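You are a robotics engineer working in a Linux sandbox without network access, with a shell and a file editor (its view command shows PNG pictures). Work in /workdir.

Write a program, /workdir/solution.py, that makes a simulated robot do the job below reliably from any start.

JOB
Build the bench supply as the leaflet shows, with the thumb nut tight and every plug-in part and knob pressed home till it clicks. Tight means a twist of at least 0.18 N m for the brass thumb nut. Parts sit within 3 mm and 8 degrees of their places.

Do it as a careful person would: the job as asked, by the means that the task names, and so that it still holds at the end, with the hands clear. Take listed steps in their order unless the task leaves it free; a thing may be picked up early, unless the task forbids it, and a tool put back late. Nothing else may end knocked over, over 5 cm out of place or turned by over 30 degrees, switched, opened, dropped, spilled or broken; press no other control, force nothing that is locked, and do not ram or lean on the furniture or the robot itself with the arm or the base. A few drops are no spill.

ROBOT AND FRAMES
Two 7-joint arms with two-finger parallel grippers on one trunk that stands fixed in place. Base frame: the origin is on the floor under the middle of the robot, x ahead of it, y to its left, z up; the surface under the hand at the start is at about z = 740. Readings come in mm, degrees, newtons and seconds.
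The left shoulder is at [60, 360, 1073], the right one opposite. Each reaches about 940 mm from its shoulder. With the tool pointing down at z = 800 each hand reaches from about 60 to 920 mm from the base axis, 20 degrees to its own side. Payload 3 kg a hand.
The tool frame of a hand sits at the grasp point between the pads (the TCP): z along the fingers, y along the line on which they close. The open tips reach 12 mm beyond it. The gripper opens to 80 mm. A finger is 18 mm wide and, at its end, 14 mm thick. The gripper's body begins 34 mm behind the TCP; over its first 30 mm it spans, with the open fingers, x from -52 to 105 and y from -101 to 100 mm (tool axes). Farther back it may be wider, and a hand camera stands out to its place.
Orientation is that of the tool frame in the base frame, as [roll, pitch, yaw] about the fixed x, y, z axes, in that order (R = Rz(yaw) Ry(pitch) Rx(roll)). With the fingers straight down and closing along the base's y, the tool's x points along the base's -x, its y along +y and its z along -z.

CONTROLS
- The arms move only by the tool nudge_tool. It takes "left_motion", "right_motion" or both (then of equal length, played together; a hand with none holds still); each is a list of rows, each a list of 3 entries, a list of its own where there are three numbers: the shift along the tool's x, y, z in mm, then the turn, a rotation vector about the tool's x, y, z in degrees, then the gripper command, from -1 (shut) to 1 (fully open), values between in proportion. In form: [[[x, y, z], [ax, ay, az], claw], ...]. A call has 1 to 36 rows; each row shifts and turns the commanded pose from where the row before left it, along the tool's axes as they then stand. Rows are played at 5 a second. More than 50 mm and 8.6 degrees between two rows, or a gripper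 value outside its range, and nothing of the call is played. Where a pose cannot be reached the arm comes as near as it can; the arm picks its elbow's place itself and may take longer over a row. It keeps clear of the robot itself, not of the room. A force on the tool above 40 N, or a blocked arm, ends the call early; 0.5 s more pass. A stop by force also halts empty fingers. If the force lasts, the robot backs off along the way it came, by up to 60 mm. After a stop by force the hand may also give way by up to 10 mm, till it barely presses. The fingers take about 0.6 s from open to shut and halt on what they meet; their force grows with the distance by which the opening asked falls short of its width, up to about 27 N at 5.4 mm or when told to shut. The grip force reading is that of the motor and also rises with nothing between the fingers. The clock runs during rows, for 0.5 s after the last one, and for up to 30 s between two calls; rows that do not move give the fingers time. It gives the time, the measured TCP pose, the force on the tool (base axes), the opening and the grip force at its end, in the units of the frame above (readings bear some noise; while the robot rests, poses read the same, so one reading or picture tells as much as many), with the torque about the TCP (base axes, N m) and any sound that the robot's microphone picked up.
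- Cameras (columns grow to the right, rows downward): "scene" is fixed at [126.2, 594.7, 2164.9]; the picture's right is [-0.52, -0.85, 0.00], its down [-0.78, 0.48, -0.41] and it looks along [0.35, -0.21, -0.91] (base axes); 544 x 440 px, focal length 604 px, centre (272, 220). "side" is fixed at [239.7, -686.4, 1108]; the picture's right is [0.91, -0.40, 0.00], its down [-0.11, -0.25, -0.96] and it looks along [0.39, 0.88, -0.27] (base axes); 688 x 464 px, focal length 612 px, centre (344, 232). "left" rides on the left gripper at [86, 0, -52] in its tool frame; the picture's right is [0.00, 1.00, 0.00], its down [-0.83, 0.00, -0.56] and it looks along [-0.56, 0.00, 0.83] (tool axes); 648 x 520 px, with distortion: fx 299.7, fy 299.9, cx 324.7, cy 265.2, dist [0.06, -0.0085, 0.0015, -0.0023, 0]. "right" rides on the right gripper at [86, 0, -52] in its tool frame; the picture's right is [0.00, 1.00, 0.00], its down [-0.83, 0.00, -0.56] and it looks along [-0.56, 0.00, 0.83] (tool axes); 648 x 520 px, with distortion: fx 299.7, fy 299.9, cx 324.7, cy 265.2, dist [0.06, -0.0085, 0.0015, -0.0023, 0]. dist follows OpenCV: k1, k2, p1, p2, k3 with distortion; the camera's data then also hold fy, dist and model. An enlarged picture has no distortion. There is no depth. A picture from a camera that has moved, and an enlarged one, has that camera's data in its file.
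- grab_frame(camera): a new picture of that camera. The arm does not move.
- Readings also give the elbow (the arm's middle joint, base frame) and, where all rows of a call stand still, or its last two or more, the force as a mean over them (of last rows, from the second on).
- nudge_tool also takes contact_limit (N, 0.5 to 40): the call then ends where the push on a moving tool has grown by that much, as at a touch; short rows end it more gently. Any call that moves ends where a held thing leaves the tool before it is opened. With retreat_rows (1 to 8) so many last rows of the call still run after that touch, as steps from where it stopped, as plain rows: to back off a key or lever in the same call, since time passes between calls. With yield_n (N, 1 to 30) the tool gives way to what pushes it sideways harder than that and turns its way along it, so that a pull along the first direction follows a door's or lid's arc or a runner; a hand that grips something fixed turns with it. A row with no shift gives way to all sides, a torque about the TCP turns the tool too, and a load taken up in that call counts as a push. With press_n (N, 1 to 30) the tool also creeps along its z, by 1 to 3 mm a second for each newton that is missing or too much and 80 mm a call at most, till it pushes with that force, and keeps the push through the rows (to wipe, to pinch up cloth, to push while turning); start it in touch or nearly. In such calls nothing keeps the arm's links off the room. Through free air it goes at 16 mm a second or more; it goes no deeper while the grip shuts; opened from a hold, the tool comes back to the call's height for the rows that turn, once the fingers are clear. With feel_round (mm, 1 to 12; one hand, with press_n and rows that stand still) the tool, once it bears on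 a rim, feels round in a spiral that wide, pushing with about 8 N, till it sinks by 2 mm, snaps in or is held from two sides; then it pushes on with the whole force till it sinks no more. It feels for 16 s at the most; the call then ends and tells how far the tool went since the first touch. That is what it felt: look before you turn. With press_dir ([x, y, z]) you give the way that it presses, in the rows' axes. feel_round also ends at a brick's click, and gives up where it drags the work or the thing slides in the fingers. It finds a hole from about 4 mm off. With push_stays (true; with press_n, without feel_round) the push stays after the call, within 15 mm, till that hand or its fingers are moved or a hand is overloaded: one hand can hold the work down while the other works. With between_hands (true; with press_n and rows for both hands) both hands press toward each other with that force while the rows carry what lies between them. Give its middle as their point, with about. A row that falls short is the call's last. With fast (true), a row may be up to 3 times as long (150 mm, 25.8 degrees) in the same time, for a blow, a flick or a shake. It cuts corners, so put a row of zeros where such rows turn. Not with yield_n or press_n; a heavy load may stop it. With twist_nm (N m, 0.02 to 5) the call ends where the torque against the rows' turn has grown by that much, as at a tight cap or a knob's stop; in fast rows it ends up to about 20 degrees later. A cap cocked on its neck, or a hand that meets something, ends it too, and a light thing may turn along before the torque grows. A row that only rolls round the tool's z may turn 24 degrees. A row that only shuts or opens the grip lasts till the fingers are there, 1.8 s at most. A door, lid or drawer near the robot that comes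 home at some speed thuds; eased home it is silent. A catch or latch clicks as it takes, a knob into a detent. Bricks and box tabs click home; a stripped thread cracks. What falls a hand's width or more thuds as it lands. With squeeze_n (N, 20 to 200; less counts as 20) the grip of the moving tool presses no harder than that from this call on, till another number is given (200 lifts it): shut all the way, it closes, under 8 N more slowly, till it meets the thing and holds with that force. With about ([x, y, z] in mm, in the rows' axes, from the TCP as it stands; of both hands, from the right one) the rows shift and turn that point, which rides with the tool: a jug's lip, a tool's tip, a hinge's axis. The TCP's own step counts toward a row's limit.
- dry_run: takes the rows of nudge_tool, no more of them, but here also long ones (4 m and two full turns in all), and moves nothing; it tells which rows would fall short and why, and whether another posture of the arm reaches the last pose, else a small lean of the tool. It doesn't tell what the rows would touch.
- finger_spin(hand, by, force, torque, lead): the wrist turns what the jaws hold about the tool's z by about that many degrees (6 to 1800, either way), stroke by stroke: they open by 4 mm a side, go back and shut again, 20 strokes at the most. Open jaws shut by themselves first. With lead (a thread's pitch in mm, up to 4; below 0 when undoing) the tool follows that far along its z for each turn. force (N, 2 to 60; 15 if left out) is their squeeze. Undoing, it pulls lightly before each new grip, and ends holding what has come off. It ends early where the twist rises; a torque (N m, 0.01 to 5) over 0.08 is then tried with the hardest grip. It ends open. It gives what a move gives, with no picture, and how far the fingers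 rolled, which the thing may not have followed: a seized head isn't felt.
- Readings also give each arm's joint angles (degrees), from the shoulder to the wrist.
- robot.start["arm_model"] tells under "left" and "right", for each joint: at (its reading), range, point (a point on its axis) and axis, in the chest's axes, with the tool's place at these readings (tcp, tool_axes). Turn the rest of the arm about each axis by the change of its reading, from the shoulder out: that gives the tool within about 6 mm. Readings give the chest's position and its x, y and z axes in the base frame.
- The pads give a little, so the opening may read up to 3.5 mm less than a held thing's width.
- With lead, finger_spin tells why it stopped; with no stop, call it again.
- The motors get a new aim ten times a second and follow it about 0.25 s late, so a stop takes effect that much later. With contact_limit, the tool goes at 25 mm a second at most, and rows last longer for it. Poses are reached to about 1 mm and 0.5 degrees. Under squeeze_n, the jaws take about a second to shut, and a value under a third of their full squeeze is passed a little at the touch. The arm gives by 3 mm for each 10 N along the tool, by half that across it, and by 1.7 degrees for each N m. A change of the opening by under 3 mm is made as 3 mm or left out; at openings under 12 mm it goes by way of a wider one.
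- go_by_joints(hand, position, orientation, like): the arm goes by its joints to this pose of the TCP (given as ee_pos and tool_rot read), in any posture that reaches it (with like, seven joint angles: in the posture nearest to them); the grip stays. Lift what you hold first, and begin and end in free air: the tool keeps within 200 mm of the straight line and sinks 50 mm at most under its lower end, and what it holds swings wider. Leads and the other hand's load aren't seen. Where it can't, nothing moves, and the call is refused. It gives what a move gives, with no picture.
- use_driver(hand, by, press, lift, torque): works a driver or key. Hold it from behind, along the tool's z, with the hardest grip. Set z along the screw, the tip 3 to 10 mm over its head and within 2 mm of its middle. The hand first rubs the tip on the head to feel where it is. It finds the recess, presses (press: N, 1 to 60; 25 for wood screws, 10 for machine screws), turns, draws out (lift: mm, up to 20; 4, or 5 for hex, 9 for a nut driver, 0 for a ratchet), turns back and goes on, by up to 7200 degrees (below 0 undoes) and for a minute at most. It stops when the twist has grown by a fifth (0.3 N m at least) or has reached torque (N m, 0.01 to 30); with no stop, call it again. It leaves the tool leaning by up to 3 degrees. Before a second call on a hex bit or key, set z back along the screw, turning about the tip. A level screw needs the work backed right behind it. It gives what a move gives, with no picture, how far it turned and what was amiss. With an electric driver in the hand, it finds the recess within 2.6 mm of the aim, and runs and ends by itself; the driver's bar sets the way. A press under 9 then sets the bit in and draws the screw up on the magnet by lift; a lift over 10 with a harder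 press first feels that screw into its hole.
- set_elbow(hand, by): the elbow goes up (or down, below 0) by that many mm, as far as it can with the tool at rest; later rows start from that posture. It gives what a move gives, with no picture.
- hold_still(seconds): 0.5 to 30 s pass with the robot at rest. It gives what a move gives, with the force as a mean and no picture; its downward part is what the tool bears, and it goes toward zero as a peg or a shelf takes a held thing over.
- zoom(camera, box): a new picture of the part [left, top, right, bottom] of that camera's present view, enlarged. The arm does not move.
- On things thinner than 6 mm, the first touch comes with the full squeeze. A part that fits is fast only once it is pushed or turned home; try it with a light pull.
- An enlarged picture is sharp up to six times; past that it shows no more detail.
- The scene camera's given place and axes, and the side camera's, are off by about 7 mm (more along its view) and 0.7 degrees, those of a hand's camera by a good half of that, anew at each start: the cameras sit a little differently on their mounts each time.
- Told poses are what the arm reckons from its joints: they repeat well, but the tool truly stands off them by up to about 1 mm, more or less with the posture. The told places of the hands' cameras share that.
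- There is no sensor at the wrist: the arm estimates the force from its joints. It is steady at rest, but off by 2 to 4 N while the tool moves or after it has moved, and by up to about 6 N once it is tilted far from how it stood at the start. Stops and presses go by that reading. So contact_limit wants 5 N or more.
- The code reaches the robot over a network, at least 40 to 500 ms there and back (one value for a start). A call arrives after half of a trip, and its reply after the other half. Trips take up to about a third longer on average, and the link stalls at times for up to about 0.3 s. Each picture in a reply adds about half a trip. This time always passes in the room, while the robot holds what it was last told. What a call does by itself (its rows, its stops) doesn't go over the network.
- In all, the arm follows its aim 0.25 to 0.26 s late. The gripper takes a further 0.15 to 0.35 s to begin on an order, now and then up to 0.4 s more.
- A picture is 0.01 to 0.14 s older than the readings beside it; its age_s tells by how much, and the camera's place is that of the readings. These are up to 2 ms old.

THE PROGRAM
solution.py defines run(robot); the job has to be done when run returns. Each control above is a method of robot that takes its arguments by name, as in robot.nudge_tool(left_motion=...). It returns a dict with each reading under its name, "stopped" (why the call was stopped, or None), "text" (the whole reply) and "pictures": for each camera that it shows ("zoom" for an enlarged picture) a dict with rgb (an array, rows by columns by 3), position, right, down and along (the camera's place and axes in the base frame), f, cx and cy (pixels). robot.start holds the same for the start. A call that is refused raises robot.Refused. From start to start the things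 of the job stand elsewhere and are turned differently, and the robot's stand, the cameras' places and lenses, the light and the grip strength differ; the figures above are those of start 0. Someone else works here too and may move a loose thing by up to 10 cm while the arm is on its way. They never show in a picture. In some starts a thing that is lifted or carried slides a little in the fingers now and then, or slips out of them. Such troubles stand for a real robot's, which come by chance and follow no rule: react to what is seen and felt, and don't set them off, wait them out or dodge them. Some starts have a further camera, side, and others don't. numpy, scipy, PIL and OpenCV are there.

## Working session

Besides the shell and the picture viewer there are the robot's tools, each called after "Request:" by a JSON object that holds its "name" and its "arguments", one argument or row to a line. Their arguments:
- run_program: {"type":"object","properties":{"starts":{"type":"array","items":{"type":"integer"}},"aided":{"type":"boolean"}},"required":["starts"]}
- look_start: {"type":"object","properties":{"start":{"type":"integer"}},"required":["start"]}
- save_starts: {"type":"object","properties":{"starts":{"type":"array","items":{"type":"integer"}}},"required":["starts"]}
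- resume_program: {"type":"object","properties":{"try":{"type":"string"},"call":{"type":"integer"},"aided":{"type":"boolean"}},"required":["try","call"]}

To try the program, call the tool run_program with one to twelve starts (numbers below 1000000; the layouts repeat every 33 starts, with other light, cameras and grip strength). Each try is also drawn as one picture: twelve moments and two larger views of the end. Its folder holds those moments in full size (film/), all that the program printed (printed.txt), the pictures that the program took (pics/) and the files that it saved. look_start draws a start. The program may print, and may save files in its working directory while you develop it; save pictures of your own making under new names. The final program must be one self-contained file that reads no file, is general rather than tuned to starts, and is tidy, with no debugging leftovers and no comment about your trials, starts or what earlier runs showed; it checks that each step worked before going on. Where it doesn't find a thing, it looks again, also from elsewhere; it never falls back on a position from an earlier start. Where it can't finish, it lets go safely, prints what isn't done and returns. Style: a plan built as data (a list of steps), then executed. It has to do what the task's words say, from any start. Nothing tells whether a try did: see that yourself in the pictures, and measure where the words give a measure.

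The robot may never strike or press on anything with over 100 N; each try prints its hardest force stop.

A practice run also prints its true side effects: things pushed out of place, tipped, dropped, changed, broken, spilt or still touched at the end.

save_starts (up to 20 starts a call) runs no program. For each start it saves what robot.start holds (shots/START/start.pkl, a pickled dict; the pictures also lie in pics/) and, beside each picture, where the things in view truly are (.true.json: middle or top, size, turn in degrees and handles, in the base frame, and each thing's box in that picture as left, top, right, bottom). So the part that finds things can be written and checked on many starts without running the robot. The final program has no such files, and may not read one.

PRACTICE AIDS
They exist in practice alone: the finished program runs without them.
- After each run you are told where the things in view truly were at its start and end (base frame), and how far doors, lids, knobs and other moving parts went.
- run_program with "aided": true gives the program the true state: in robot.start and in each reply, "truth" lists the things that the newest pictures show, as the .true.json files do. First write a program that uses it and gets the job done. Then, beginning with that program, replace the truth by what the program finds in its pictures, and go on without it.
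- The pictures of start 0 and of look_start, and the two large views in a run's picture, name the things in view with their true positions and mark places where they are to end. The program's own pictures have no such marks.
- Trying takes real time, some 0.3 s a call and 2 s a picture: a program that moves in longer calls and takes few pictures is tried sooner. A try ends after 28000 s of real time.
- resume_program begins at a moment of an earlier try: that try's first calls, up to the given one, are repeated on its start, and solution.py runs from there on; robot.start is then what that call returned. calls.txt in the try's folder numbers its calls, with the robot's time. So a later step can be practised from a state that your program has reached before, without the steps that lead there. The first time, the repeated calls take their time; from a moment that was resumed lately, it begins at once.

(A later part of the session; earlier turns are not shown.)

```bash
cd /workdir && cat src/h_rig.py
```

```text
# ---------------------------------------------------------------- moving

def rows_through(start, path, claw, stride=(48, 8.3)):
    """Rows of nudge_tool that lead from a pose through others."""
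    rows = []
    for goal in path:
        whole, last = step_of(inverse(start) @ goal), start
        count = int(np.ceil(max(*np.divide(gap(start, goal), stride), 1)))
        for k in range(1, count + 1):
            pose = start @ nudged(whole * k / count)
            step, last = step_of(inverse(last) @ pose), pose
            rows.append([step[:3].tolist(), step[3:].tolist(), claw])
        start = goal
    return rows


@dataclass
class Stop:
    """A pose in free air, at a length from an end of a way, with the arm's posture and the room there."""
    length: float
    pose: np.ndarray
    joints: np.ndarray
    room: float


class Arm:
    """One arm with its hand and camera.

    load is the part it holds, at pose hold in the tool's frame; up is the way up for setting it down."""

    def __init__(self, robot, side, readings, bench):
        self.robot, self.side, self.readings, self.bench = robot, side, readings, bench
        chest = frame(np.transpose(readings['chest axes']), readings['chest position'])
        self.linkage = Linkage(readings['arm_model'][side], chest)
        picture = readings['pictures'][side]
        axes = Rotation.from_matrix(np.transpose([picture['right'], picture['down'], picture['along']]))
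        self.camera = Camera(inverse(self.pose) @ frame(axes.as_matrix(), picture['position']))
        self.picture_size = np.array(picture['rgb'].shape[1::-1])
        self.picture_centre, self.focal = np.array([picture['cx'], picture['cy']]), picture['f']
        self.load = self.hold = self.up = self.other = None
        self.claw, self.unsure, self.clicked = 1.0, False, False

    def reading(self, name):
        return np.array(self.readings[f'{self.side}_{name}'], float)

    @property
    def pose(self):
        return frame(Rotation.from_euler('xyz', self.reading('tool_rot'), degrees=True).as_matrix(),
                     self.reading('ee_pos'))

    @property
    def opening(self):
        return float(self.reading('opening'))

    def boxes(self):
        load = carry(self.hold, self.load.kind.shape.corners) if self.load else None
        return hand_boxes(0, self.opening, load)

    def call(self, control, **arguments):
        try:
            reply = getattr(self.robot, control)(**arguments)
        except self.robot.Refused as refusal:
            raise Trouble(f'{control} was refused: {refusal}') from refusal
        self.readings.update({name: value for name, value in reply.items() if name != 'pictures'})
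        self.clicked |= any(sound in reply['text'] for sound in ('snap', 'click'))
        return reply

    def still(self, count):
        return [[[0, 0, 0], [0, 0, 0], self.claw]] * count

    def play(self, rows, **options):
        """Plays rows till they end or are stopped; gives the last reply."""
        for first in range(0, len(rows), 36):
            reply = self.call('nudge_tool', **{self.side + '_motion': rows[first:first + 36]}, **options)
            if reply['stopped']:
                break
        return reply

    def check(self, reply):
        if reply['stopped']:
            raise Trouble(f'the {self.side} hand was stopped: {reply["stopped"]}')

    def follow(self, path, **options):
        self.check(self.play(rows_through(self.pose, path, self.claw) + self.still(1), **options))

    def line_up(self, goal, way, within):
        """Goes straight to a pose, and corrects what is left over across a direction."""
        for attempt in range(6):
            miss = np.linalg.norm(np.cross(self.pose[:3, 3] - goal[:3, 3], way))
            distance, turned = gap(self.pose, goal)
            if miss < within + 0.04 * attempt and distance < 4 and turned < 0.6:
                return
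            self.follow([shift(-1.5 * way * (attempt % 2)) @ goal])
        if miss > 2 or distance > 5:
            raise Trouble(f'the {self.side} hand falls short of its aim')

    def touch(self, goal, force=8, stride=5):
        """Goes toward a pose till it meets something; gives how far it stopped short."""
        self.play(rows_through(self.pose, [goal], self.claw, (stride, 2)) + self.still(1), contact_limit=force)
        return gap(self.pose, goal)[0]

    def press(self, force, path=(), **options):
        """Bears straight down with a force, along a path or for a moment."""
        self.play(rows_through(self.pose, path, self.claw, (5, 2)) + self.still(5),
                  press_n=force, press_dir=(self.pose[:3, :3].T @ -Z).tolist(), **options)

    def push(self, home, most, feels=0):
        """Pushes down toward a pose in small steps, till something clicks or the push gets too hard.

        The steps slant inward, as the arm gives outward. On a rim, it feels round for the way in."""
        rest, aim = self.reading('wrist_force')[2], self.pose[:3, 3]
        inward, force = unit((self.linkage.points[0] - aim) * [1, 1, 0]), 0
        for _ in range(24):
            if self.clicked or force > most or self.pose[2, 3] < home[2, 3] - 3:
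                break
            before, by = self.pose[2, 3], 2.4 * (0.3 * inward * (force > 3) - Z)
            if self.play(rows_through(self.pose, [shift(by) @ self.pose], self.claw) + self.still(2))['stopped']:
                return
            aim, force = aim + by, self.reading('wrist_force')[2] - rest
            if feels and force > 9 and before - 0.3 < self.pose[2, 3] > home[2, 3] + 2.2:
                self.press(12, feel_round=2.5)
                aim, force, feels = self.pose[:3, 3], 0, feels - 1
        self.follow([shift(self.pose[:3, 3] - aim) @ self.pose])

    def rise(self, by):
        self.follow([shift(0, 0, by) @ self.pose])

    def back_off(self, goal=None):
        """Moves gently away, back along the fingers or to a pose; if they are caught, it opens them wider."""
        goal = self.pose @ shift(0, 0, -HOVER) if goal is None else goal
        for more in (10, 25, 0):
            if self.touch(goal, 15, 16) < 8:
                return
            self.load = None
            self.open(self.opening + more)
        raise Missing(f'the {self.side} hand is caught')

    def open(self, width):
        self.claw = float(np.clip(width / 40 - 1, -1, 1))
        if abs(self.opening - width) > 1.5:
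            self.play(self.still(2))

    def shut(self):
        self.claw = -1.0
        self.play(self.still(3))

    def release(self, width):
        """Opens the jaws and draws the hand back."""
        self.load, self.unsure = None, False
        self.open(width)
        self.back_off()

    def route(self, goal):
        """A clear way to a pose: the two stops between which the joints swing.

        The hand goes straight from where it is to the first stop, and from the second to the goal."""
        linkage, obstacles, boxes, others = self.linkage, self.bench.obstacles(), self.boxes(), self.other.boxes()
        ends = [(self.pose, self.reading('joint angles')), (goal, linkage.solve(goal))]
        strays = Obstacles([], [(0, 0, 1, -self.bench.table - 55)])

        def room(pose):
            return min(obstacles.room(pose, boxes, 15), room_between(self.other.pose, others, pose[None], boxes)[0])

        @cache
        def stop(end, way, length):
            pose, joints = ends[end]
            if length:
                before = stop(end, way, length - 15)
                inward = unit(np.r_[linkage.points[0, :2] * [1, 0.5] + [300, 0] - pose[:2, 3], 0])
                pose = shift(length * unit((Z, -pose[:3, 2], Z + inward, Z + 3 * inward)[way])) @ pose
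                joints = before and linkage.descend(pose, before.joints, ease=0)
            found = None if joints is None else Stop(length, pose, joints, room(pose))
            return found if found and (not length or found.room > min(stop(end, 0, 0).room - 1, 10)) else None

        def swings_clear(first, last):
            count = int(max(abs(last.joints - first.joints).max() / 5, gap(first.pose, last.pose)[0] / 20)) + 1
            for k in sorted(range(1, count), key=lambda k: k % 4):
                pose = linkage.forward(first.joints + (last.joints - first.joints) * k / count)[0]
                if room(pose) < min(7 + 2 * min(k, count - k), 15) or (
                        min(gap(pose, end)[0] for end, _ in ends) > 60 and strays.room(pose, boxes) < 0):
                    return False
            return True

        exits = [(0, 0)] + list(itertools.product(range(4), (30, 60, 105, 180)))
        for pair in sorted(itertools.product(exits, exits), key=lambda pair: sum(n + 25 * way for way, n in pair)):
            stops = [stop(end, *way_out) for end, way_out in enumerate(pair)]
            if all(each and each.room > 8 for each in stops) and swings_clear(*stops):
                return stops
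        raise Trouble(f'no clear way for the {self.side} hand')

    def swing_to(self, stop):
        """Turns all joints evenly to a stop, in legs so short that the robot takes no other way."""
        start = self.reading('joint angles')
        count = int(abs(stop.joints - start)[:6].max() / 60) + 1
        for before, joints in itertools.pairwise(np.linspace(start, stop.joints, count + 1)):
            pose = stop.pose if np.allclose(joints, stop.joints) else self.linkage.forward(joints)[0]
            angles = Rotation.from_matrix(pose[:3, :3]).as_euler('xyz', degrees=True)
            try:
                reply = self.call('go_by_joints', hand=self.side, position=pose[:3, 3].tolist(),
                                  orientation=angles.tolist(), like=joints.tolist())
            except Trouble:
                self.follow([self.linkage.forward(between)[0] for between in np.linspace(before, joints, 12)[1:]])
            else:
                self.check(reply)

    def travel(self, goal):
        """Goes to a pose in free air, round whatever is in the way."""
        for _ in range(5):
            if max(gap(self.pose, goal)) < 4:
                return
            first, last = self.route(goal)
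            if first.length:
                self.follow([first.pose])
            else:
                self.swing_to(last)
                if last.length:
                    self.follow([goal])
        raise Trouble(f'the {self.side} hand does not get to its aim')

    def park(self):
        sign = 1 if self.side == 'left' else -1
        goal = shift(380, 570 if sign > 0 else -500, self.bench.table + 250) @ pointing(0)
        if gap(self.pose, goal)[0] > 20:
            self.travel(goal)

    def look(self, point=None, radius=None):
        """A picture: the whole view, or enlarged to a radius round a point."""
        half, centre = self.picture_size / 2, self.picture_size / 2
        if point is not None:
            ahead = carry(inverse(self.pose @ self.camera.mount), point)
            half = half * min(1, radius * self.focal / ahead[2] / half[1])
            centre = np.clip(self.picture_centre + self.focal * ahead[:2] / ahead[2], half, self.picture_size - half)
        reply = self.robot.zoom(camera=self.side, box=np.r_[centre - half, centre + half].round().astype(int).tolist())
        return self.bench.mask(View(reply['pictures']['zoom'], self.camera, self.pose, self.opening), loose=False)

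    def vantage(self, point, distance, slant, yaws):
        """A free tool pose from which the camera has a point in the middle of its view.

        slant is the wished angle of that view from the vertical, yaws are the wished headings."""
        obstacles, boxes = self.bench.obstacles(), self.boxes()
        square = angle(self.camera.mount[:3, 2], Z)
        for more in (0, 10, 20, 30):
            for yaw in yaws:
                pose = pointing(yaw, square - slant - more)
                pose[:3, 3] = point - carry(pose @ self.camera.mount, distance * Z)
                if obstacles.room(pose, boxes, 25) >= 25:
                    joints = self.linkage.solve(pose)
                    if joints is not None and self.linkage.strain(joints) < 1:
                        return pose
        return None

    def bearing(self, point):
        x, y, _ = point - self.linkage.points[0]
        return np.degrees(np.arctan2(y, x))
```

Request:
{"name": "run_program", "arguments": {
  "starts": [2,5,12,13,16,6,4,8,18,19,20,21],
  "aided": true
}}

```text
start 2: the program ran to its end; ended at 2327 s after 1124 calls; force stops 0; side effects: none; picture: runs/023_start2/film.png
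truly, at the start (base frame, mm): supply chassis middle [616.0, 244.0, 786.0], turned -90.0 degrees; ring transformer middle [714.0, 551.0, 766.0], turned -107.0 degrees; clamp disc middle [831.0, 527.0, 746.0], turned 130.0 degrees; brass thumb nut middle [689.0, 475.0, 759.0], turned 54.0 degrees; finned regulator middle [454.0, 3.0, 751.0], turned 85.0 degrees; finned regulator middle [584.0, -144.0, 763.0], turned 155.0 degrees; fan cassette middle [681.0, -61.0, 761.0], turned 130.0 degrees; square rectifier middle [469.0, 393.0, 748.0], turned 123.0 degrees; blue capacitor middle [739.0, 677.0, 751.0], turned -107.0 degrees; blue capacitor middle [544.0, 496.0, 763.0], turned 89.0 degrees; blue capacitor middle [442.0, 336.0, 751.0], turned 70.0 degrees; blue capacitor middle [819.0, 649.0, 751.0], turned -13.0 degrees; orange relay middle [470.0, 149.0, 756.0], turned -162.0 degrees; orange relay middle [456.0, -44.0, 750.0], turned -107.0 degrees; red blade fuse middle [581.0, 475.0, 757.0], turned 121.0 degrees; blue blade fuse middle [575.0, 661.0, 745.0], turned 4.0 degrees
truly, at the end (base frame, mm): supply chassis middle [615.0, 245.0, 786.0], turned -90.0 degrees; ring transformer middle [676.0, 348.0, 782.0], turned -166.0 degrees; clamp disc middle [675.0, 348.0, 802.0], turned -134.0 degrees; brass thumb nut middle [675.0, 348.0, 815.0], turned -157.0 degrees; finned regulator middle [675.0, 265.0, 788.0], turned 90.0 degrees; finned regulator middle [676.0, 200.0, 788.0], turned 90.0 degrees; fan cassette middle [676.0, 133.0, 800.0], turned 90.0 degrees; square rectifier middle [609.0, 363.0, 776.0], turned 90.0 degrees; blue capacitor middle [614.0, 237.0, 787.0], turned 140.0 degrees; blue capacitor middle [613.0, 277.0, 786.0], turned 145.0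 degrees; blue capacitor middle [613.0, 317.0, 786.0], turned 2.0 degrees; blue capacitor middle [614.0, 197.0, 787.0], turned -121.0 degrees; orange relay middle [609.0, 158.0, 785.0], turned 90.0 degrees; orange relay middle [608.0, 120.0, 786.0], turned -90.0 degrees; red blade fuse middle [551.0, 367.0, 787.0], turned 90.0 degrees; blue blade fuse middle [551.0, 333.0, 787.0], turned -90.0 degrees
[1124] real 3086s, 224 pictures

start 5: the program ran to its end; ended at 573 s after 207 calls; force stops 0; side effects: none; picture: runs/023_start5/film.png
truly, at the start (base frame, mm): supply chassis middle [608.0, 299.0, 786.0], turned -179.0 degrees; ring transformer middle [763.0, 638.0, 766.0], turned -14.0 degrees; clamp disc middle [610.0, 672.0, 746.0], turned 76.0 degrees; brass thumb nut middle [670.0, 459.0, 759.0], turned 36.0 degrees; finned regulator middle [778.0, -146.0, 763.0], turned 8.0 degrees; finned regulator middle [729.0, 71.0, 763.0], turned 52.0 degrees; fan cassette middle [580.0, -103.0, 761.0], turned 98.0 degrees; square rectifier middle [494.0, 522.0, 760.0], turned 97.0 degrees; blue capacitor middle [787.0, 558.0, 763.0], turned 95.0 degrees; blue capacitor middle [606.0, 432.0, 763.0], turned -178.0 degrees; blue capacitor middle [443.0, 347.0, 751.0], turned 92.0 degrees; blue capacitor middle [463.0, 575.0, 751.0], turned 111.0 degrees; orange relay middle [774.0, -5.0, 762.0], turned 50.0 degrees; orange relay middle [760.0, -86.0, 762.0], turned 1.0 degrees; red blade fuse middle [841.0, 471.0, 745.0], turned -62.0 degrees; blue blade fuse middle [757.0, 710.0, 745.0], turned 61.0 degrees
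truly, at the end (base frame, mm): supply chassis middle [608.0, 299.0, 786.0], turned -179.0 degrees; ring transformer middle [712.0, 240.0, 782.0], turned 73.0 degrees; clamp disc middle [710.0, 240.0, 802.0], turned 141.0 degrees; brass thumb nut middle [711.0, 240.0, 815.0], turned -27.0 degrees; finned regulator middle [778.0, -146.0, 763.0], turned 8.0 degrees; finned regulator middle [729.0, 71.0, 763.0], turned 52.0 degrees; fan cassette middle [580.0, -103.0, 761.0], turned -154.0 degrees; square rectifier middle [494.0, 522.0, 760.0], turned 97.0 degrees; blue capacitor middle [787.0, 558.0, 763.0], turned 94.0 degrees; blue capacitor middle [606.0, 432.0, 763.0], turned -178.0 degrees; blue capacitor middle [443.0, 347.0, 751.0], turned 92.0 degrees; blue capacitor middle [463.0, 575.0, 751.0], turned 111.0 degrees; orange relay middle [774.0, -5.0, 762.0], turned 42.0 degrees; orange relay middle [760.0, -86.0, 762.0], turned -32.0 degrees; red blade fuse middle [841.0, 471.0, 745.0], turned -62.0 degrees; blue blade fuse middle [757.0, 710.0, 745.0], turned 61.0 degrees
[199] !! Stopped, as too many tries. Not done: thumb nut, fan, regulator, regulator, rectifier, capacitor, capacitor, capacitor, capacitor, relay, relay, red fuse, blue fuse, yellow fuse, terminal, terminal, red knob, white knob
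[207] real 932s, 45 pictures

start 12: the program ran to its end; ended at 2316 s after 1123 calls; force stops 0; side effects: none; picture: runs/023_start12/film.png
truly, at the start (base frame, mm): supply chassis middle [616.0, 194.0, 786.0], turned -90.0 degrees; ring transformer middle [673.0, 602.0, 764.0], turned 82.0 degrees; clamp disc middle [721.0, 510.0, 758.0], turned -150.0 degrees; brass thumb nut middle [811.0, 580.0, 747.0], turned 90.0 degrees; finned regulator middle [785.0, -51.0, 763.0], turned -10.0 degrees; finned regulator middle [745.0, 198.0, 763.0], turned -36.0 degrees; fan cassette middle [744.0, 26.0, 761.0], turned 128.0 degrees; square rectifier middle [466.0, 359.0, 748.0], turned -80.0 degrees; blue capacitor middle [601.0, 593.0, 763.0], turned 128.0 degrees; blue capacitor middle [830.0, 498.0, 751.0], turned -34.0 degrees; blue capacitor middle [466.0, 561.0, 751.0], turned -148.0 degrees; blue capacitor middle [525.0, 510.0, 763.0], turned -55.0 degrees; orange relay middle [462.0, -124.0, 750.0], turned -130.0 degrees; orange relay middle [631.0, -96.0, 762.0], turned 22.0 degrees; red blade fuse middle [502.0, 425.0, 757.0], turned -25.0 degrees; blue blade fuse middle [493.0, 191.0, 757.0], turned 180.0 degrees
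truly, at the end (base frame, mm): supply chassis middle [616.0, 194.0, 786.0], turned -90.0 degrees; ring transformer middle [675.0, 298.0, 782.0], turned 0.0 degrees; clamp disc middle [675.0, 297.0, 802.0], turned 156.0 degrees; brass thumb nut middle [676.0, 297.0, 815.0], turned 55.0 degrees; finned regulator middle [676.0, 149.0, 788.0], turned -90.0 degrees; finned regulator middle [676.0, 214.0, 788.0], turned 90.0 degrees; fan cassette middle [676.0, 82.0, 800.0], turned 90.0 degrees; square rectifier middle [610.0, 312.0, 776.0], turned 90.0 degrees; blue capacitor middle [614.0, 186.0, 786.0], turned -50.0 degrees; blue capacitor middle [614.0, 146.0, 786.0], turned 112.0 degrees; blue capacitor middle [614.0, 226.0, 786.0], turned 124.0 degrees; blue capacitor middle [614.0, 266.0, 787.0], turned -105.0 degrees; orange relay middle [610.0, 69.0, 786.0], turned -89.0 degrees; orange relay middle [610.0, 107.0, 785.0], turned -89.0 degrees; red blade fuse middle [552.0, 316.0, 787.0], turned -90.0 degrees; blue blade fuse middle [552.0, 282.0, 786.0], turned 90.0 degrees
[1123] real 2752s, 218 pictures

start 13: the program ran to its end; ended at 528 s after 214 calls; force stops 0; side effects: none; picture: runs/023_start13/film.png
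truly, at the start (base frame, mm): supply chassis middle [616.0, 194.0, 786.0], turned -90.0 degrees; ring transformer middle [826.0, 443.0, 754.0], turned -146.0 degrees; clamp disc middle [385.0, 191.0, 746.0], turned -179.0 degrees; brass thumb nut middle [644.0, 591.0, 759.0], turned 159.0 degrees; finned regulator middle [821.0, -90.0, 751.0], turned -23.0 degrees; finned regulator middle [438.0, -85.0, 751.0], turned 110.0 degrees; fan cassette middle [519.0, -161.0, 761.0], turned 95.0 degrees; square rectifier middle [587.0, 605.0, 755.0], turned 172.0 degrees; blue capacitor middle [468.0, 453.0, 751.0], turned -157.0 degrees; blue capacitor middle [747.0, 98.0, 763.0], turned -142.0 degrees; blue capacitor middle [738.0, 462.0, 763.0], turned 76.0 degrees; blue capacitor middle [750.0, 185.0, 763.0], turned -143.0 degrees; orange relay middle [783.0, -248.0, 750.0], turned -110.0 degrees; orange relay middle [697.0, -91.0, 762.0], turned -168.0 degrees; red blade fuse middle [556.0, 431.0, 757.0], turned -60.0 degrees; blue blade fuse middle [453.0, 402.0, 745.0], turned 123.0 degrees
truly, at the end (base frame, mm): supply chassis middle [616.0, 194.0, 786.0], turned -90.0 degrees; ring transformer middle [675.0, 297.0, 782.0], turned -118.0 degrees; clamp disc middle [676.0, 297.0, 802.0], turned -47.0 degrees; brass thumb nut middle [676.0, 297.0, 815.0], turned 87.0 degrees; finned regulator middle [821.0, -90.0, 751.0], turned -23.0 degrees; finned regulator middle [438.0, -85.0, 751.0], turned 110.0 degrees; fan cassette middle [519.0, -161.0, 761.0], turned 95.0 degrees; square rectifier middle [587.0, 605.0, 755.0], turned 174.0 degrees; blue capacitor middle [468.0, 453.0, 751.0], turned -157.0 degrees; blue capacitor middle [745.0, 97.0, 763.0],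 turned -143.0 degrees; blue capacitor middle [738.0, 464.0, 763.0], turned 73.0 degrees; blue capacitor middle [748.0, 184.0, 763.0], turned -142.0 degrees; orange relay middle [783.0, -248.0, 750.0], turned -110.0 degrees; orange relay middle [697.0, -91.0, 762.0], turned -167.0 degrees; red blade fuse middle [556.0, 431.0, 757.0], turned -60.0 degrees; blue blade fuse middle [453.0, 402.0, 745.0], turned 123.0 degrees
[205] !! Stopped, as too many tries. Not done: thumb nut, fan, regulator, regulator, rectifier, capacitor, capacitor, capacitor, capacitor, relay, relay, red fuse, blue fuse, yellow fuse, terminal, terminal, red knob, white knob
[214] real 761s, 45 pictures

start 16: the program ran to its end; ended at 703 s after 242 calls; force stops 0; side effects: none; picture: runs/023_start16/film.png
truly, at the start (base frame, mm): supply chassis middle [616.0, 244.0, 786.0], turned -90.0 degrees; ring transformer middle [605.0, 622.0, 766.0], turned 25.0 degrees; clamp disc middle [856.0, 648.0, 746.0], turned -7.0 degrees; brass thumb nut middle [503.0, 579.0, 759.0], turned -19.0 degrees; finned regulator middle [526.0, 66.0, 763.0], turned 73.0 degrees; finned regulator middle [608.0, -147.0, 763.0], turned 116.0 degrees; fan cassette middle [452.0, 33.0, 749.0], turned 64.0 degrees; square rectifier middle [454.0, 501.0, 748.0], turned 110.0 degrees; blue capacitor middle [700.0, 465.0, 763.0], turned -10.0 degrees; blue capacitor middle [663.0, 680.0, 751.0], turned -19.0 degrees; blue capacitor middle [611.0, 695.0, 751.0], turned -46.0 degrees; blue capacitor middle [442.0, 303.0, 751.0], turned -94.0 degrees; orange relay middle [818.0, -43.0, 750.0], turned 12.0 degrees; orange relay middle [491.0, -120.0, 762.0], turned -179.0 degrees; red blade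 fuse middle [516.0, 666.0, 745.0], turned -26.0 degrees; blue blade fuse middle [755.0, 224.0, 757.0], turned 57.0 degrees
truly, at the end (base frame, mm): supply chassis middle [615.0, 245.0, 786.0], turned -90.0 degrees; ring transformer middle [675.0, 349.0, 782.0], turned -30.0 degrees; clamp disc middle [674.0, 348.0, 802.0], turned 113.0 degrees; brass thumb nut middle [674.0, 348.0, 815.0], turned -88.0 degrees; finned regulator middle [526.0, 66.0, 763.0], turned 73.0 degrees; finned regulator middle [608.0, -147.0, 763.0], turned 116.0 degrees; fan cassette middle [452.0, 33.0, 749.0], turned 64.0 degrees; square rectifier middle [454.0, 501.0, 748.0], turned 110.0 degrees; blue capacitor middle [702.0, 464.0, 763.0], turned -13.0 degrees; blue capacitor middle [663.0, 680.0, 751.0], turned -19.0 degrees; blue capacitor middle [611.0, 695.0, 751.0], turned -46.0 degrees; blue capacitor middle [442.0, 303.0, 751.0], turned -94.0 degrees; orange relay middle [818.0, -43.0, 750.0], turned 12.0 degrees; orange relay middle [491.0, -120.0, 762.0], turned -179.0 degrees; red blade fuse middle [516.0, 666.0, 745.0], turned -26.0 degrees; blue blade fuse middle [755.0, 225.0, 757.0], turned 57.0 degrees
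[233] !! Stopped, as too many tries. Not done: fan, regulator, regulator, rectifier, capacitor, capacitor, capacitor, capacitor, relay, relay, red fuse, blue fuse, yellow fuse, terminal, terminal, red knob, white knob
[242] real 916s, 51 pictures

start 6: the program ran to its end; ended at 1438 s after 599 calls; force stops 0; side effects: none; picture: runs/023_start6/film.png
truly, at the start (base frame, mm): supply chassis middle [616.0, 194.0, 786.0], turned -90.0 degrees; ring transformer middle [758.0, 575.0, 766.0], turned -63.0 degrees; clamp disc middle [696.0, 673.0, 746.0], turned -63.0 degrees; brass thumb nut middle [740.0, 245.0, 759.0], turned -103.0 degrees; finned regulator middle [509.0, 10.0, 763.0], turned 104.0 degrees; finned regulator middle [477.0, -122.0, 759.0], turned 42.0 degrees; fan cassette middle [746.0, -126.0, 761.0], turned 179.0 degrees; square rectifier middle [612.0, 399.0, 760.0], turned 118.0 degrees; blue capacitor middle [667.0, 571.0, 763.0], turned 163.0 degrees; blue capacitor middle [630.0, 582.0, 763.0], turned -4.0 degrees; blue capacitor middle [410.0, 387.0, 751.0], turned 176.0 degrees; blue capacitor middle [474.0, 169.0, 757.0], turned -139.0 degrees; orange relay middle [618.0, -1.0, 762.0], turned 71.0 degrees; orange relay middle [657.0, -188.0, 762.0], turned -69.0 degrees; red blade fuse middle [556.0, 583.0, 757.0], turned 93.0 degrees; blue blade fuse middle [812.0, 431.0, 745.0], turned -127.0 degrees
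truly, at the end (base frame, mm): supply chassis middle [615.0, 195.0, 786.0], turned -90.0 degrees; ring transformer middle [675.0, 298.0, 782.0], turned -122.0 degrees; clamp disc middle [673.0, 298.0, 802.0], turned 0.0 degrees; brass thumb nut middle [674.0, 298.0, 815.0], turned -118.0 degrees; finned regulator middle [675.0, 215.0, 788.0], turned 91.0 degrees; finned regulator middle [675.0, 151.0, 789.0], turned 91.0 degrees; fan cassette middle [676.0, 83.0, 800.0], turned 90.0 degrees; square rectifier middle [612.0, 399.0, 760.0], turned 118.0 degrees; blue capacitor middle [667.0, 571.0, 763.0], turned 163.0 degrees; blue capacitor middle [630.0, 582.0, 763.0], turned -4.0 degrees; blue capacitor middle [410.0, 387.0, 751.0], turned 176.0 degrees; blue capacitor middle [472.0, 169.0, 757.0], turned -135.0 degrees; orange relay middle [618.0, -1.0, 762.0], turned 92.0 degrees; orange relay middle [657.0, -188.0, 762.0], turned -80.0 degrees; red blade fuse middle [556.0, 583.0, 757.0], turned 93.0 degrees; blue blade fuse middle [812.0, 431.0, 745.0], turned -127.0 degrees
[593] !! Stopped, as too many tries. Not done: regulator, rectifier, capacitor, capacitor, capacitor, capacitor, relay, relay, red fuse, blue fuse, yellow fuse, terminal, terminal, red knob, white knob
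[599] real 1859s, 162 pictures

start 4: the program ran to its end; ended at 3641 s after 1951 calls; force stops 0; side effects: supply fuse yellow on the floor; picture: runs/023_start4/film.png
truly, at the start (base frame, mm): supply chassis middle [616.0, 194.0, 786.0], turned -90.0 degrees; ring transformer middle [748.0, 555.0, 766.0], turned -90.0 degrees; clamp disc middle [861.0, 462.0, 746.0], turned -21.0 degrees; brass thumb nut middle [739.0, 254.0, 759.0], turned -128.0 degrees; finned regulator middle [575.0, -146.0, 763.0], turned -37.0 degrees; finned regulator middle [745.0, -253.0, 751.0], turned -178.0 degrees; fan cassette middle [748.0, -86.0, 761.0], turned 154.0 degrees; square rectifier middle [512.0, 605.0, 755.0], turned -94.0 degrees; blue capacitor middle [471.0, 361.0, 751.0], turned 119.0 degrees; blue capacitor middle [817.0, 573.0, 751.0], turned -178.0 degrees; blue capacitor middle [512.0, 446.0, 763.0], turned 75.0 degrees; blue capacitor middle [838.0, 530.0, 751.0], turned -138.0 degrees; orange relay middle [812.0, -87.0, 750.0], turned -53.0 degrees; orange relay middle [639.0, -28.0, 762.0], turned -164.0 degrees; red blade fuse middle [707.0, 607.0, 750.0], turned 74.0 degrees; blue blade fuse middle [537.0, 625.0, 745.0], turned -146.0 degrees
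truly, at the end (base frame, mm): supply chassis middle [616.0, 195.0, 786.0], turned -90.0 degrees; ring transformer middle [676.0, 298.0, 782.0], turned -153.0 degrees; clamp disc middle [676.0, 297.0, 802.0], turned 47.0 degrees; brass thumb nut middle [675.0, 298.0, 815.0], turned -145.0 degrees; finned regulator middle [676.0, 215.0, 788.0], turned -89.0 degrees; finned regulator middle [676.0, 150.0, 788.0], turned 90.0 degrees; fan cassette middle [676.0, 83.0, 800.0], turned 90.0 degrees; square rectifier middle [609.0, 313.0, 776.0], turned 180.0 degrees; blue capacitor middle [613.0, 267.0, 786.0], turned 112.0 degrees; blue capacitor middle [614.0, 147.0, 787.0], turned -53.0 degrees; blue capacitor middle [614.0, 227.0, 786.0], turned 24.0 degrees; blue capacitor middle [614.0, 187.0, 786.0], turned -60.0 degrees; orange relay middle [610.0, 108.0, 786.0], turned 90.0 degrees; orange relay middle [610.0, 69.0, 785.0], turned -89.0 degrees; red blade fuse middle [551.0, 316.0, 787.0], turned -90.0 degrees; blue blade fuse middle [551.0, 283.0, 786.0], turned 90.0 degrees
[1944] !! Stopped, as no yellow fuse is to be seen. Not done: yellow fuse, terminal, terminal, red knob, white knob
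[1951] real 4027s, 568 pictures

start 8: the program ran to its end; ended at 260 s after 163 calls; force stops 0; side effects: none; picture: runs/023_start8/film.png
truly, at the start (base frame, mm): supply chassis middle [616.0, 244.0, 786.0], turned -90.0 degrees; ring transformer middle [706.0, 688.0, 754.0], turned -38.0 degrees; clamp disc middle [846.0, 576.0, 746.0], turned -18.0 degrees; brass thumb nut middle [701.0, 444.0, 759.0], turned -173.0 degrees; finned regulator middle [682.0, -22.0, 763.0], turned 57.0 degrees; finned regulator middle [582.0, -89.0, 763.0], turned 63.0 degrees; fan cassette middle [647.0, -111.0, 761.0], turned -162.0 degrees; square rectifier middle [601.0, 452.0, 760.0], turned -123.0 degrees; blue capacitor middle [577.0, 676.0, 751.0], turned 33.0 degrees; blue capacitor middle [603.0, 586.0, 763.0], turned -6.0 degrees; blue capacitor middle [465.0, 294.0, 751.0], turned -147.0 degrees; blue capacitor middle [439.0, 423.0, 751.0], turned 67.0 degrees; orange relay middle [792.0, -176.0, 750.0], turned -73.0 degrees; orange relay middle [480.0, -44.0, 758.0], turned -180.0 degrees; red blade fuse middle [624.0, 527.0, 757.0], turned -3.0 degrees; blue blade fuse middle [740.0, 237.0, 757.0], turned -96.0 degrees
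truly, at the end (base frame, mm): supply chassis middle [616.0, 244.0, 786.0], turned -90.0 degrees; ring transformer middle [675.0, 347.0, 782.0], turned 104.0 degrees; clamp disc middle [847.0, 576.0, 746.0], turned -20.0 degrees; brass thumb nut middle [701.0, 444.0, 759.0], turned -173.0 degrees; finned regulator middle [682.0, -22.0, 763.0], turned 57.0 degrees; finned regulator middle [582.0, -89.0, 763.0], turned 63.0 degrees; fan cassette middle [647.0, -111.0, 761.0], turned -164.0 degrees; square rectifier middle [601.0, 452.0, 760.0], turned -123.0 degrees; blue capacitor middle [577.0, 676.0, 751.0], turned 33.0 degrees; blue capacitor middle [603.0, 586.0, 763.0], turned -6.0 degrees; blue capacitor middle [465.0, 294.0, 751.0], turned -147.0 degrees; blue capacitor middle [439.0, 423.0, 751.0], turned 67.0 degrees; orange relay middle [792.0, -176.0, 750.0], turned -73.0 degrees; orange relay middle [480.0, -44.0, 758.0], turned -180.0 degrees; red blade fuse middle [624.0, 527.0, 757.0], turned -3.0 degrees; blue blade fuse middle [740.0, 237.0, 757.0], turned -96.0 degrees
[153] !! Stopped, as too many tries. Not done: clamp disc, thumb nut, fan, regulator, regulator, rectifier, capacitor, capacitor, capacitor, capacitor, relay, relay, red fuse, blue fuse, yellow fuse, terminal, terminal, red knob, white knob
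[163] real 384s, 40 pictures

start 18: the program ran to its end; ended at 2357 s after 1088 calls; force stops 0; side effects: none; picture: runs/023_start18/film.png
truly, at the start (base frame, mm): supply chassis middle [623.0, 215.0, 786.0], turned -94.0 degrees; ring transformer middle [783.0, 565.0, 766.0], turned -26.0 degrees; clamp disc middle [557.0, 444.0, 758.0], turned 95.0 degrees; brass thumb nut middle [569.0, 644.0, 747.0], turned 169.0 degrees; finned regulator middle [814.0, -153.0, 757.0], turned 99.0 degrees; finned regulator middle [607.0, -21.0, 763.0], turned 6.0 degrees; fan cassette middle [644.0, -197.0, 761.0], turned -84.0 degrees; square rectifier middle [558.0, 591.0, 760.0], turned -55.0 degrees; blue capacitor middle [494.0, 521.0, 763.0], turned 37.0 degrees; blue capacitor middle [457.0, 250.0, 751.0], turned -6.0 degrees; blue capacitor middle [446.0, 292.0, 751.0], turned 169.0 degrees; blue capacitor middle [464.0, 364.0, 751.0], turned -165.0 degrees; orange relay middle [620.0, -134.0, 762.0], turned 138.0 degrees; orange relay middle [504.0, -131.0, 762.0], turned 159.0 degrees; red blade fuse middle [574.0, 540.0, 757.0], turned -95.0 degrees; blue blade fuse middle [656.0, 551.0, 757.0], turned -56.0 degrees
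truly, at the end (base frame, mm): supply chassis middle [623.0, 215.0, 786.0], turned -94.0 degrees; ring transformer middle [690.0, 315.0, 782.0], turned -30.0 degrees; clamp disc middle [689.0, 314.0, 802.0], turned 139.0 degrees; brass thumb nut middle [690.0, 314.0, 815.0], turned -63.0 degrees; finned regulator middle [679.0, 166.0, 788.0], turned 86.0 degrees; finned regulator middle [684.0, 231.0, 788.0], turned -94.0 degrees; fan cassette middle [674.0, 99.0, 800.0], turned 86.0 degrees; square rectifier middle [625.0, 333.0, 776.0], turned -4.0 degrees; blue capacitor middle [617.0, 168.0, 787.0], turned -60.0 degrees; blue capacitor middle [626.0, 287.0, 786.0], turned 129.0 degrees; blue capacitor middle [623.0, 247.0, 786.0], turned -141.0 degrees; blue capacitor middle [620.0, 208.0, 786.0], turned -2.0 degrees; orange relay middle [610.0, 129.0, 785.0], turned -95.0 degrees; orange relay middle [607.0, 91.0, 785.0], turned -94.0 degrees; red blade fuse middle [567.0, 342.0, 786.0], turned 86.0 degrees; blue blade fuse middle [565.0, 308.0, 786.0], turned -94.0 degrees
[1088] real 2962s, 214 pictures

start 19: the program ran to its end; ended at 2085 s after 1048 calls; force stops 0; side effects: none; picture: runs/023_start19/film.png
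truly, at the start (base frame, mm): supply chassis middle [666.0, 194.0, 786.0], turned -90.0 degrees; ring transformer middle [857.0, 614.0, 760.0], turned 92.0 degrees; clamp disc middle [630.0, 592.0, 758.0], turned 35.0 degrees; brass thumb nut middle [551.0, 405.0, 759.0], turned -152.0 degrees; finned regulator middle [629.0, -44.0, 763.0], turned -63.0 degrees; finned regulator middle [626.0, 16.0, 763.0], turned 10.0 degrees; fan cassette middle [652.0, -124.0, 761.0], turned -173.0 degrees; square rectifier middle [545.0, 572.0, 760.0], turned -118.0 degrees; blue capacitor middle [615.0, 639.0, 751.0], turned 59.0 degrees; blue capacitor middle [488.0, 340.0, 751.0], turned 120.0 degrees; blue capacitor middle [521.0, 172.0, 751.0], turned -4.0 degrees; blue capacitor middle [552.0, 509.0, 763.0], turned 96.0 degrees; orange relay middle [775.0, -155.0, 762.0], turned 29.0 degrees; orange relay middle [865.0, -168.0, 750.0], turned -16.0 degrees; red blade fuse middle [655.0, 490.0, 757.0], turned -108.0 degrees; blue blade fuse middle [871.0, 461.0, 745.0], turned -121.0 degrees
truly, at the end (base frame, mm): supply chassis middle [666.0, 194.0, 786.0], turned -90.0 degrees; ring transformer middle [727.0, 297.0, 782.0], turned 30.0 degrees; clamp disc middle [726.0, 297.0, 802.0], turned 34.0 degrees; brass thumb nut middle [726.0, 297.0, 815.0], turned 24.0 degrees; finned regulator middle [726.0, 149.0, 788.0], turned 90.0 degrees; finned regulator middle [726.0, 214.0, 788.0], turned -90.0 degrees; fan cassette middle [726.0, 82.0, 800.0], turned 90.0 degrees; square rectifier middle [660.0, 312.0, 776.0], turned -90.0 degrees; blue capacitor middle [664.0, 186.0, 787.0], turned 141.0 degrees; blue capacitor middle [664.0, 226.0, 786.0], turned 45.0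 degrees; blue capacitor middle [664.0, 266.0, 786.0], turned 176.0 degrees; blue capacitor middle [664.0, 146.0, 786.0], turned 122.0 degrees; orange relay middle [660.0, 69.0, 785.0], turned -89.0 degrees; orange relay middle [660.0, 108.0, 785.0], turned 90.0 degrees; red blade fuse middle [601.0, 316.0, 787.0], turned 90.0 degrees; blue blade fuse middle [601.0, 282.0, 787.0], turned -90.0 degrees
[1048] real 2840s, 209 pictures

start 20: the program ran to its end; ended at 670 s after 212 calls; force stops 0; side effects: none; picture: runs/023_start20/film.png
truly, at the start (base frame, mm): supply chassis middle [616.0, 194.0, 786.0], turned -90.0 degrees; ring transformer middle [822.0, 550.0, 754.0], turned 161.0 degrees; clamp disc middle [720.0, 416.0, 758.0], turned -113.0 degrees; brass thumb nut middle [682.0, 548.0, 759.0], turned 121.0 degrees; finned regulator middle [736.0, -63.0, 763.0], turned -119.0 degrees; finned regulator middle [495.0, -163.0, 763.0], turned 180.0 degrees; fan cassette middle [624.0, -168.0, 761.0], turned 166.0 degrees; square rectifier middle [817.0, 431.0, 748.0], turned 59.0 degrees; blue capacitor middle [743.0, 634.0, 751.0], turned 164.0 degrees; blue capacitor middle [468.0, 368.0, 751.0], turned 69.0 degrees; blue capacitor middle [662.0, 652.0, 751.0], turned -108.0 degrees; blue capacitor middle [469.0, 172.0, 751.0], turned -157.0 degrees; orange relay middle [716.0, -256.0, 750.0], turned 27.0 degrees; orange relay middle [832.0, -112.0, 750.0], turned -130.0 degrees; red blade fuse middle [460.0, 512.0, 745.0], turned 69.0 degrees; blue blade fuse middle [591.0, 423.0, 757.0], turned 79.0 degrees
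truly, at the end (base frame, mm): supply chassis middle [615.0, 195.0, 786.0], turned -90.0 degrees; ring transformer middle [675.0, 298.0, 782.0], turned -36.0 degrees; clamp disc middle [674.0, 297.0, 802.0], turned 5.0 degrees; brass thumb nut middle [674.0, 298.0, 815.0], turned 59.0 degrees; finned regulator middle [736.0, -63.0, 763.0], turned -119.0 degrees; finned regulator middle [495.0, -163.0, 763.0], turned 180.0 degrees; fan cassette middle [624.0, -168.0, 761.0], turned 159.0 degrees; square rectifier middle [817.0, 431.0, 748.0], turned 59.0 degrees; blue capacitor middle [743.0, 634.0, 751.0], turned 164.0 degrees; blue capacitor middle [468.0, 368.0, 751.0], turned 69.0 degrees; blue capacitor middle [662.0, 652.0, 751.0], turned -108.0 degrees; blue capacitor middle [469.0, 172.0, 751.0], turned -157.0 degrees; orange relay middle [716.0, -256.0, 750.0], turned 27.0 degrees; orange relay middle [832.0, -112.0, 750.0], turned -130.0 degrees; red blade fuse middle [460.0, 512.0, 745.0], turned 69.0 degrees; blue blade fuse middle [591.0, 423.0, 757.0], turned 79.0 degrees
[203] !! Stopped, as too many tries. Not done: thumb nut, fan, regulator, regulator, rectifier, capacitor, capacitor, capacitor, capacitor, relay, relay, red fuse, blue fuse, yellow fuse, terminal, terminal, red knob, white knob
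[212] real 936s, 45 pictures

start 21: the program ran to its end; ended at 2416 s after 1318 calls; force stops 0; side effects: none; picture: runs/023_start21/film.png
truly, at the start (base frame, mm): supply chassis middle [616.0, 344.0, 786.0], turned -90.0 degrees; ring transformer middle [812.0, 722.0, 761.0], turned -32.0 degrees; clamp disc middle [730.0, 736.0, 758.0], turned -6.0 degrees; brass thumb nut middle [620.0, 658.0, 759.0], turned 60.0 degrees; finned regulator middle [466.0, 265.0, 757.0], turned 76.0 degrees; finned regulator middle [637.0, 139.0, 763.0], turned -107.0 degrees; fan cassette middle [751.0, 247.0, 761.0], turned 130.0 degrees; square rectifier middle [529.0, 786.0, 748.0], turned -51.0 degrees; blue capacitor middle [459.0, 670.0, 751.0], turned 130.0 degrees; blue capacitor middle [817.0, 636.0, 751.0], turned 67.0 degrees; blue capacitor middle [648.0, 576.0, 763.0], turned 37.0 degrees; blue capacitor middle [458.0, 609.0, 751.0], turned -132.0 degrees; orange relay middle [583.0, 163.0, 762.0], turned -79.0 degrees; orange relay middle [741.0, 190.0, 762.0], turned -2.0 degrees; red blade fuse middle [447.0, 359.0, 745.0], turned 170.0 degrees; blue blade fuse middle [592.0, 714.0, 757.0], turned 40.0 degrees
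truly, at the end (base frame, mm): supply chassis middle [616.0, 344.0, 786.0], turned -90.0 degrees; ring transformer middle [676.0, 448.0, 782.0], turned 174.0 degrees; clamp disc middle [675.0, 447.0, 802.0], turned 72.0 degrees; brass thumb nut middle [675.0, 447.0, 815.0], turned -18.0 degrees; finned regulator middle [676.0, 364.0, 788.0], turned 91.0 degrees; finned regulator middle [676.0, 299.0, 788.0], turned 90.0 degrees; fan cassette middle [676.0, 232.0, 800.0], turned -90.0 degrees; square rectifier middle [609.0, 462.0, 776.0], turned -90.0 degrees; blue capacitor middle [614.0, 336.0, 786.0], turned 52.0 degrees; blue capacitor middle [614.0, 296.0, 786.0], turned 145.0 degrees; blue capacitor middle [614.0, 376.0, 786.0], turned 128.0 degrees; blue capacitor middle [613.0, 416.0, 786.0], turned -131.0 degrees; orange relay middle [609.0, 219.0, 786.0], turned -90.0 degrees; orange relay middle [609.0, 257.0, 786.0], turned -90.0 degrees; red blade fuse middle [551.0, 466.0, 787.0], turned -90.0 degrees; blue blade fuse middle [551.0, 432.0, 787.0], turned 90.0 degrees
[1318] real 3205s, 249 pictures
```

```bash
cd /workdir && cat dev/tr.sh dev/lg.sh && bash dev/tr.sh 023 2>&1 | cut -c1-220 | head -150
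```

```text
#!/bin/bash
# tr.sh RUNPREFIX : troubles, with repeats folded
for d in /workdir/runs/$1*; do echo "## $(basename $d)"; grep -E '!!' $d/log.txt | sed -e 's/; the commanded pose.*//' -e 's/ !! / /' -e 's/was stopped: stopped in row [0-9]* ([a-z]* hand)//' | cut -c1-${W:-130} | awk '{n=$1; $1=""; if(!($0 in c)){o[++k]=$0; f[$0]=n} c[$0]++; l[$0]=n} END{for(i=1;i<=k;i++){s=o[i]; print f[s] (c[s]>1? ".." l[s] " x" c[s]:"") s}}'; done
#!/bin/bash
# lg.sh RUN FROM TO : log without plain moves
awk -v a=${2:-0} -v b=${3:-99999} '{n=substr($1,2)+0} n>=a && n<=b' /workdir/runs/$1/log.txt | grep -vE "^\[[0-9]+\] +(nudge_tool|go_by_joints) (left|right) n[0-9]+  t.* g[-0-9.]+ *$" | sed -e 's/; the commanded pose now lies on the row.s line, as far along as the tool got//' -e 's/the force on the tool changed by as much as was asked/CONTACT/g' -e 's/stops so far.*//' -e 's/ q o/ o/' -e 's/nudge_tool //' -e 's/  */ /g' | cut -c1-${W:-400}
## 023_start12
[176] fan: the right hand : the held thing left the tool
## 023_start13
[156] thumb nut: the left hand falls short of its aim
[161]..[203] x22 thumb nut: no clear way for the left hand
[205] Stopped, as too many tries. Not done: thumb nut, fan, regulator, regulator, rectifier, capacitor, capacitor, capacitor, capa
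## 023_start16
[185]..[231] x24 fan: no clear way for the left hand
[233] Stopped, as too many tries. Not done: fan, regulator, regulator, rectifier, capacitor, capacitor, capacitor, capacitor, rela
## 023_start18
[961] terminal: the left hand was stopped: stopped (left hand): the held thing left the tool
## 023_start19
[196] fan: it has moved in the fingers
[459] capacitor: the left hand was stopped: stopped (left hand): the held thing left the tool
## 023_start2
[521] capacitor: the capacitor is not where it was seen
[599] relay: the right hand : the held thing left the tool
[703] red fuse: the fingers met something
## 023_start20
[156] thumb nut: the left hand falls short of its aim
[159]..[201] x22 thumb nut: no clear way for the left hand
[203] Stopped, as too many tries. Not done: thumb nut, fan, regulator, regulator, rectifier, capacitor, capacitor, capacitor, capa
## 023_start21
[59] ring transformer: the ring transformer is not where it was seen
[684]..[779] x6 relay: it has moved in the fingers
## 023_start4
[81] ring transformer: it does not enter
[297]..[524] x13 regulator: the regulator is not where it was seen
[311] regulator: the right hand was stopped: stopped (right hand): the held thing left the tool
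[842] capacitor: the right hand was stopped: stopped (left hand): the held thing left the tool
[866] capacitor: the right hand was stopped: stopped (right hand): the held thing left the tool
[1215] yellow fuse: the left hand was stopped: stopped (left hand): the held thing left the tool
[1275]..[1871] x18 yellow fuse: the yellow fuse is not where it was seen
[1754] yellow fuse: there is no way to take the yellow fuse
[1944] Stopped, as no yellow fuse is to be seen. Not done: yellow fuse, terminal, terminal, red knob, white knob
## 023_start5
[152] thumb nut: the left hand falls short of its aim
[155]..[197] x22 thumb nut: no clear way for the left hand
[199] Stopped, as too many tries. Not done: thumb nut, fan, regulator, regulator, rectifier, capacitor, capacitor, capacitor, capa
## 023_start6
[293] regulator: the left hand : the held thing left the tool
[310]..[591] x21 regulator: the regulator is not where it was seen
[593] Stopped, as too many tries. Not done: regulator, rectifier, capacitor, capacitor, capacitor, capacitor, relay, relay, red fu
## 023_start8
[65] ring transformer: the ring transformer is not where it was seen
[107]..[151] x23 clamp disc: no clear way for the left hand
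[153] Stopped, as too many tries. Not done: clamp disc, thumb nut, fan, regulator, regulator, rectifier, capacitor, capacitor, cap
```

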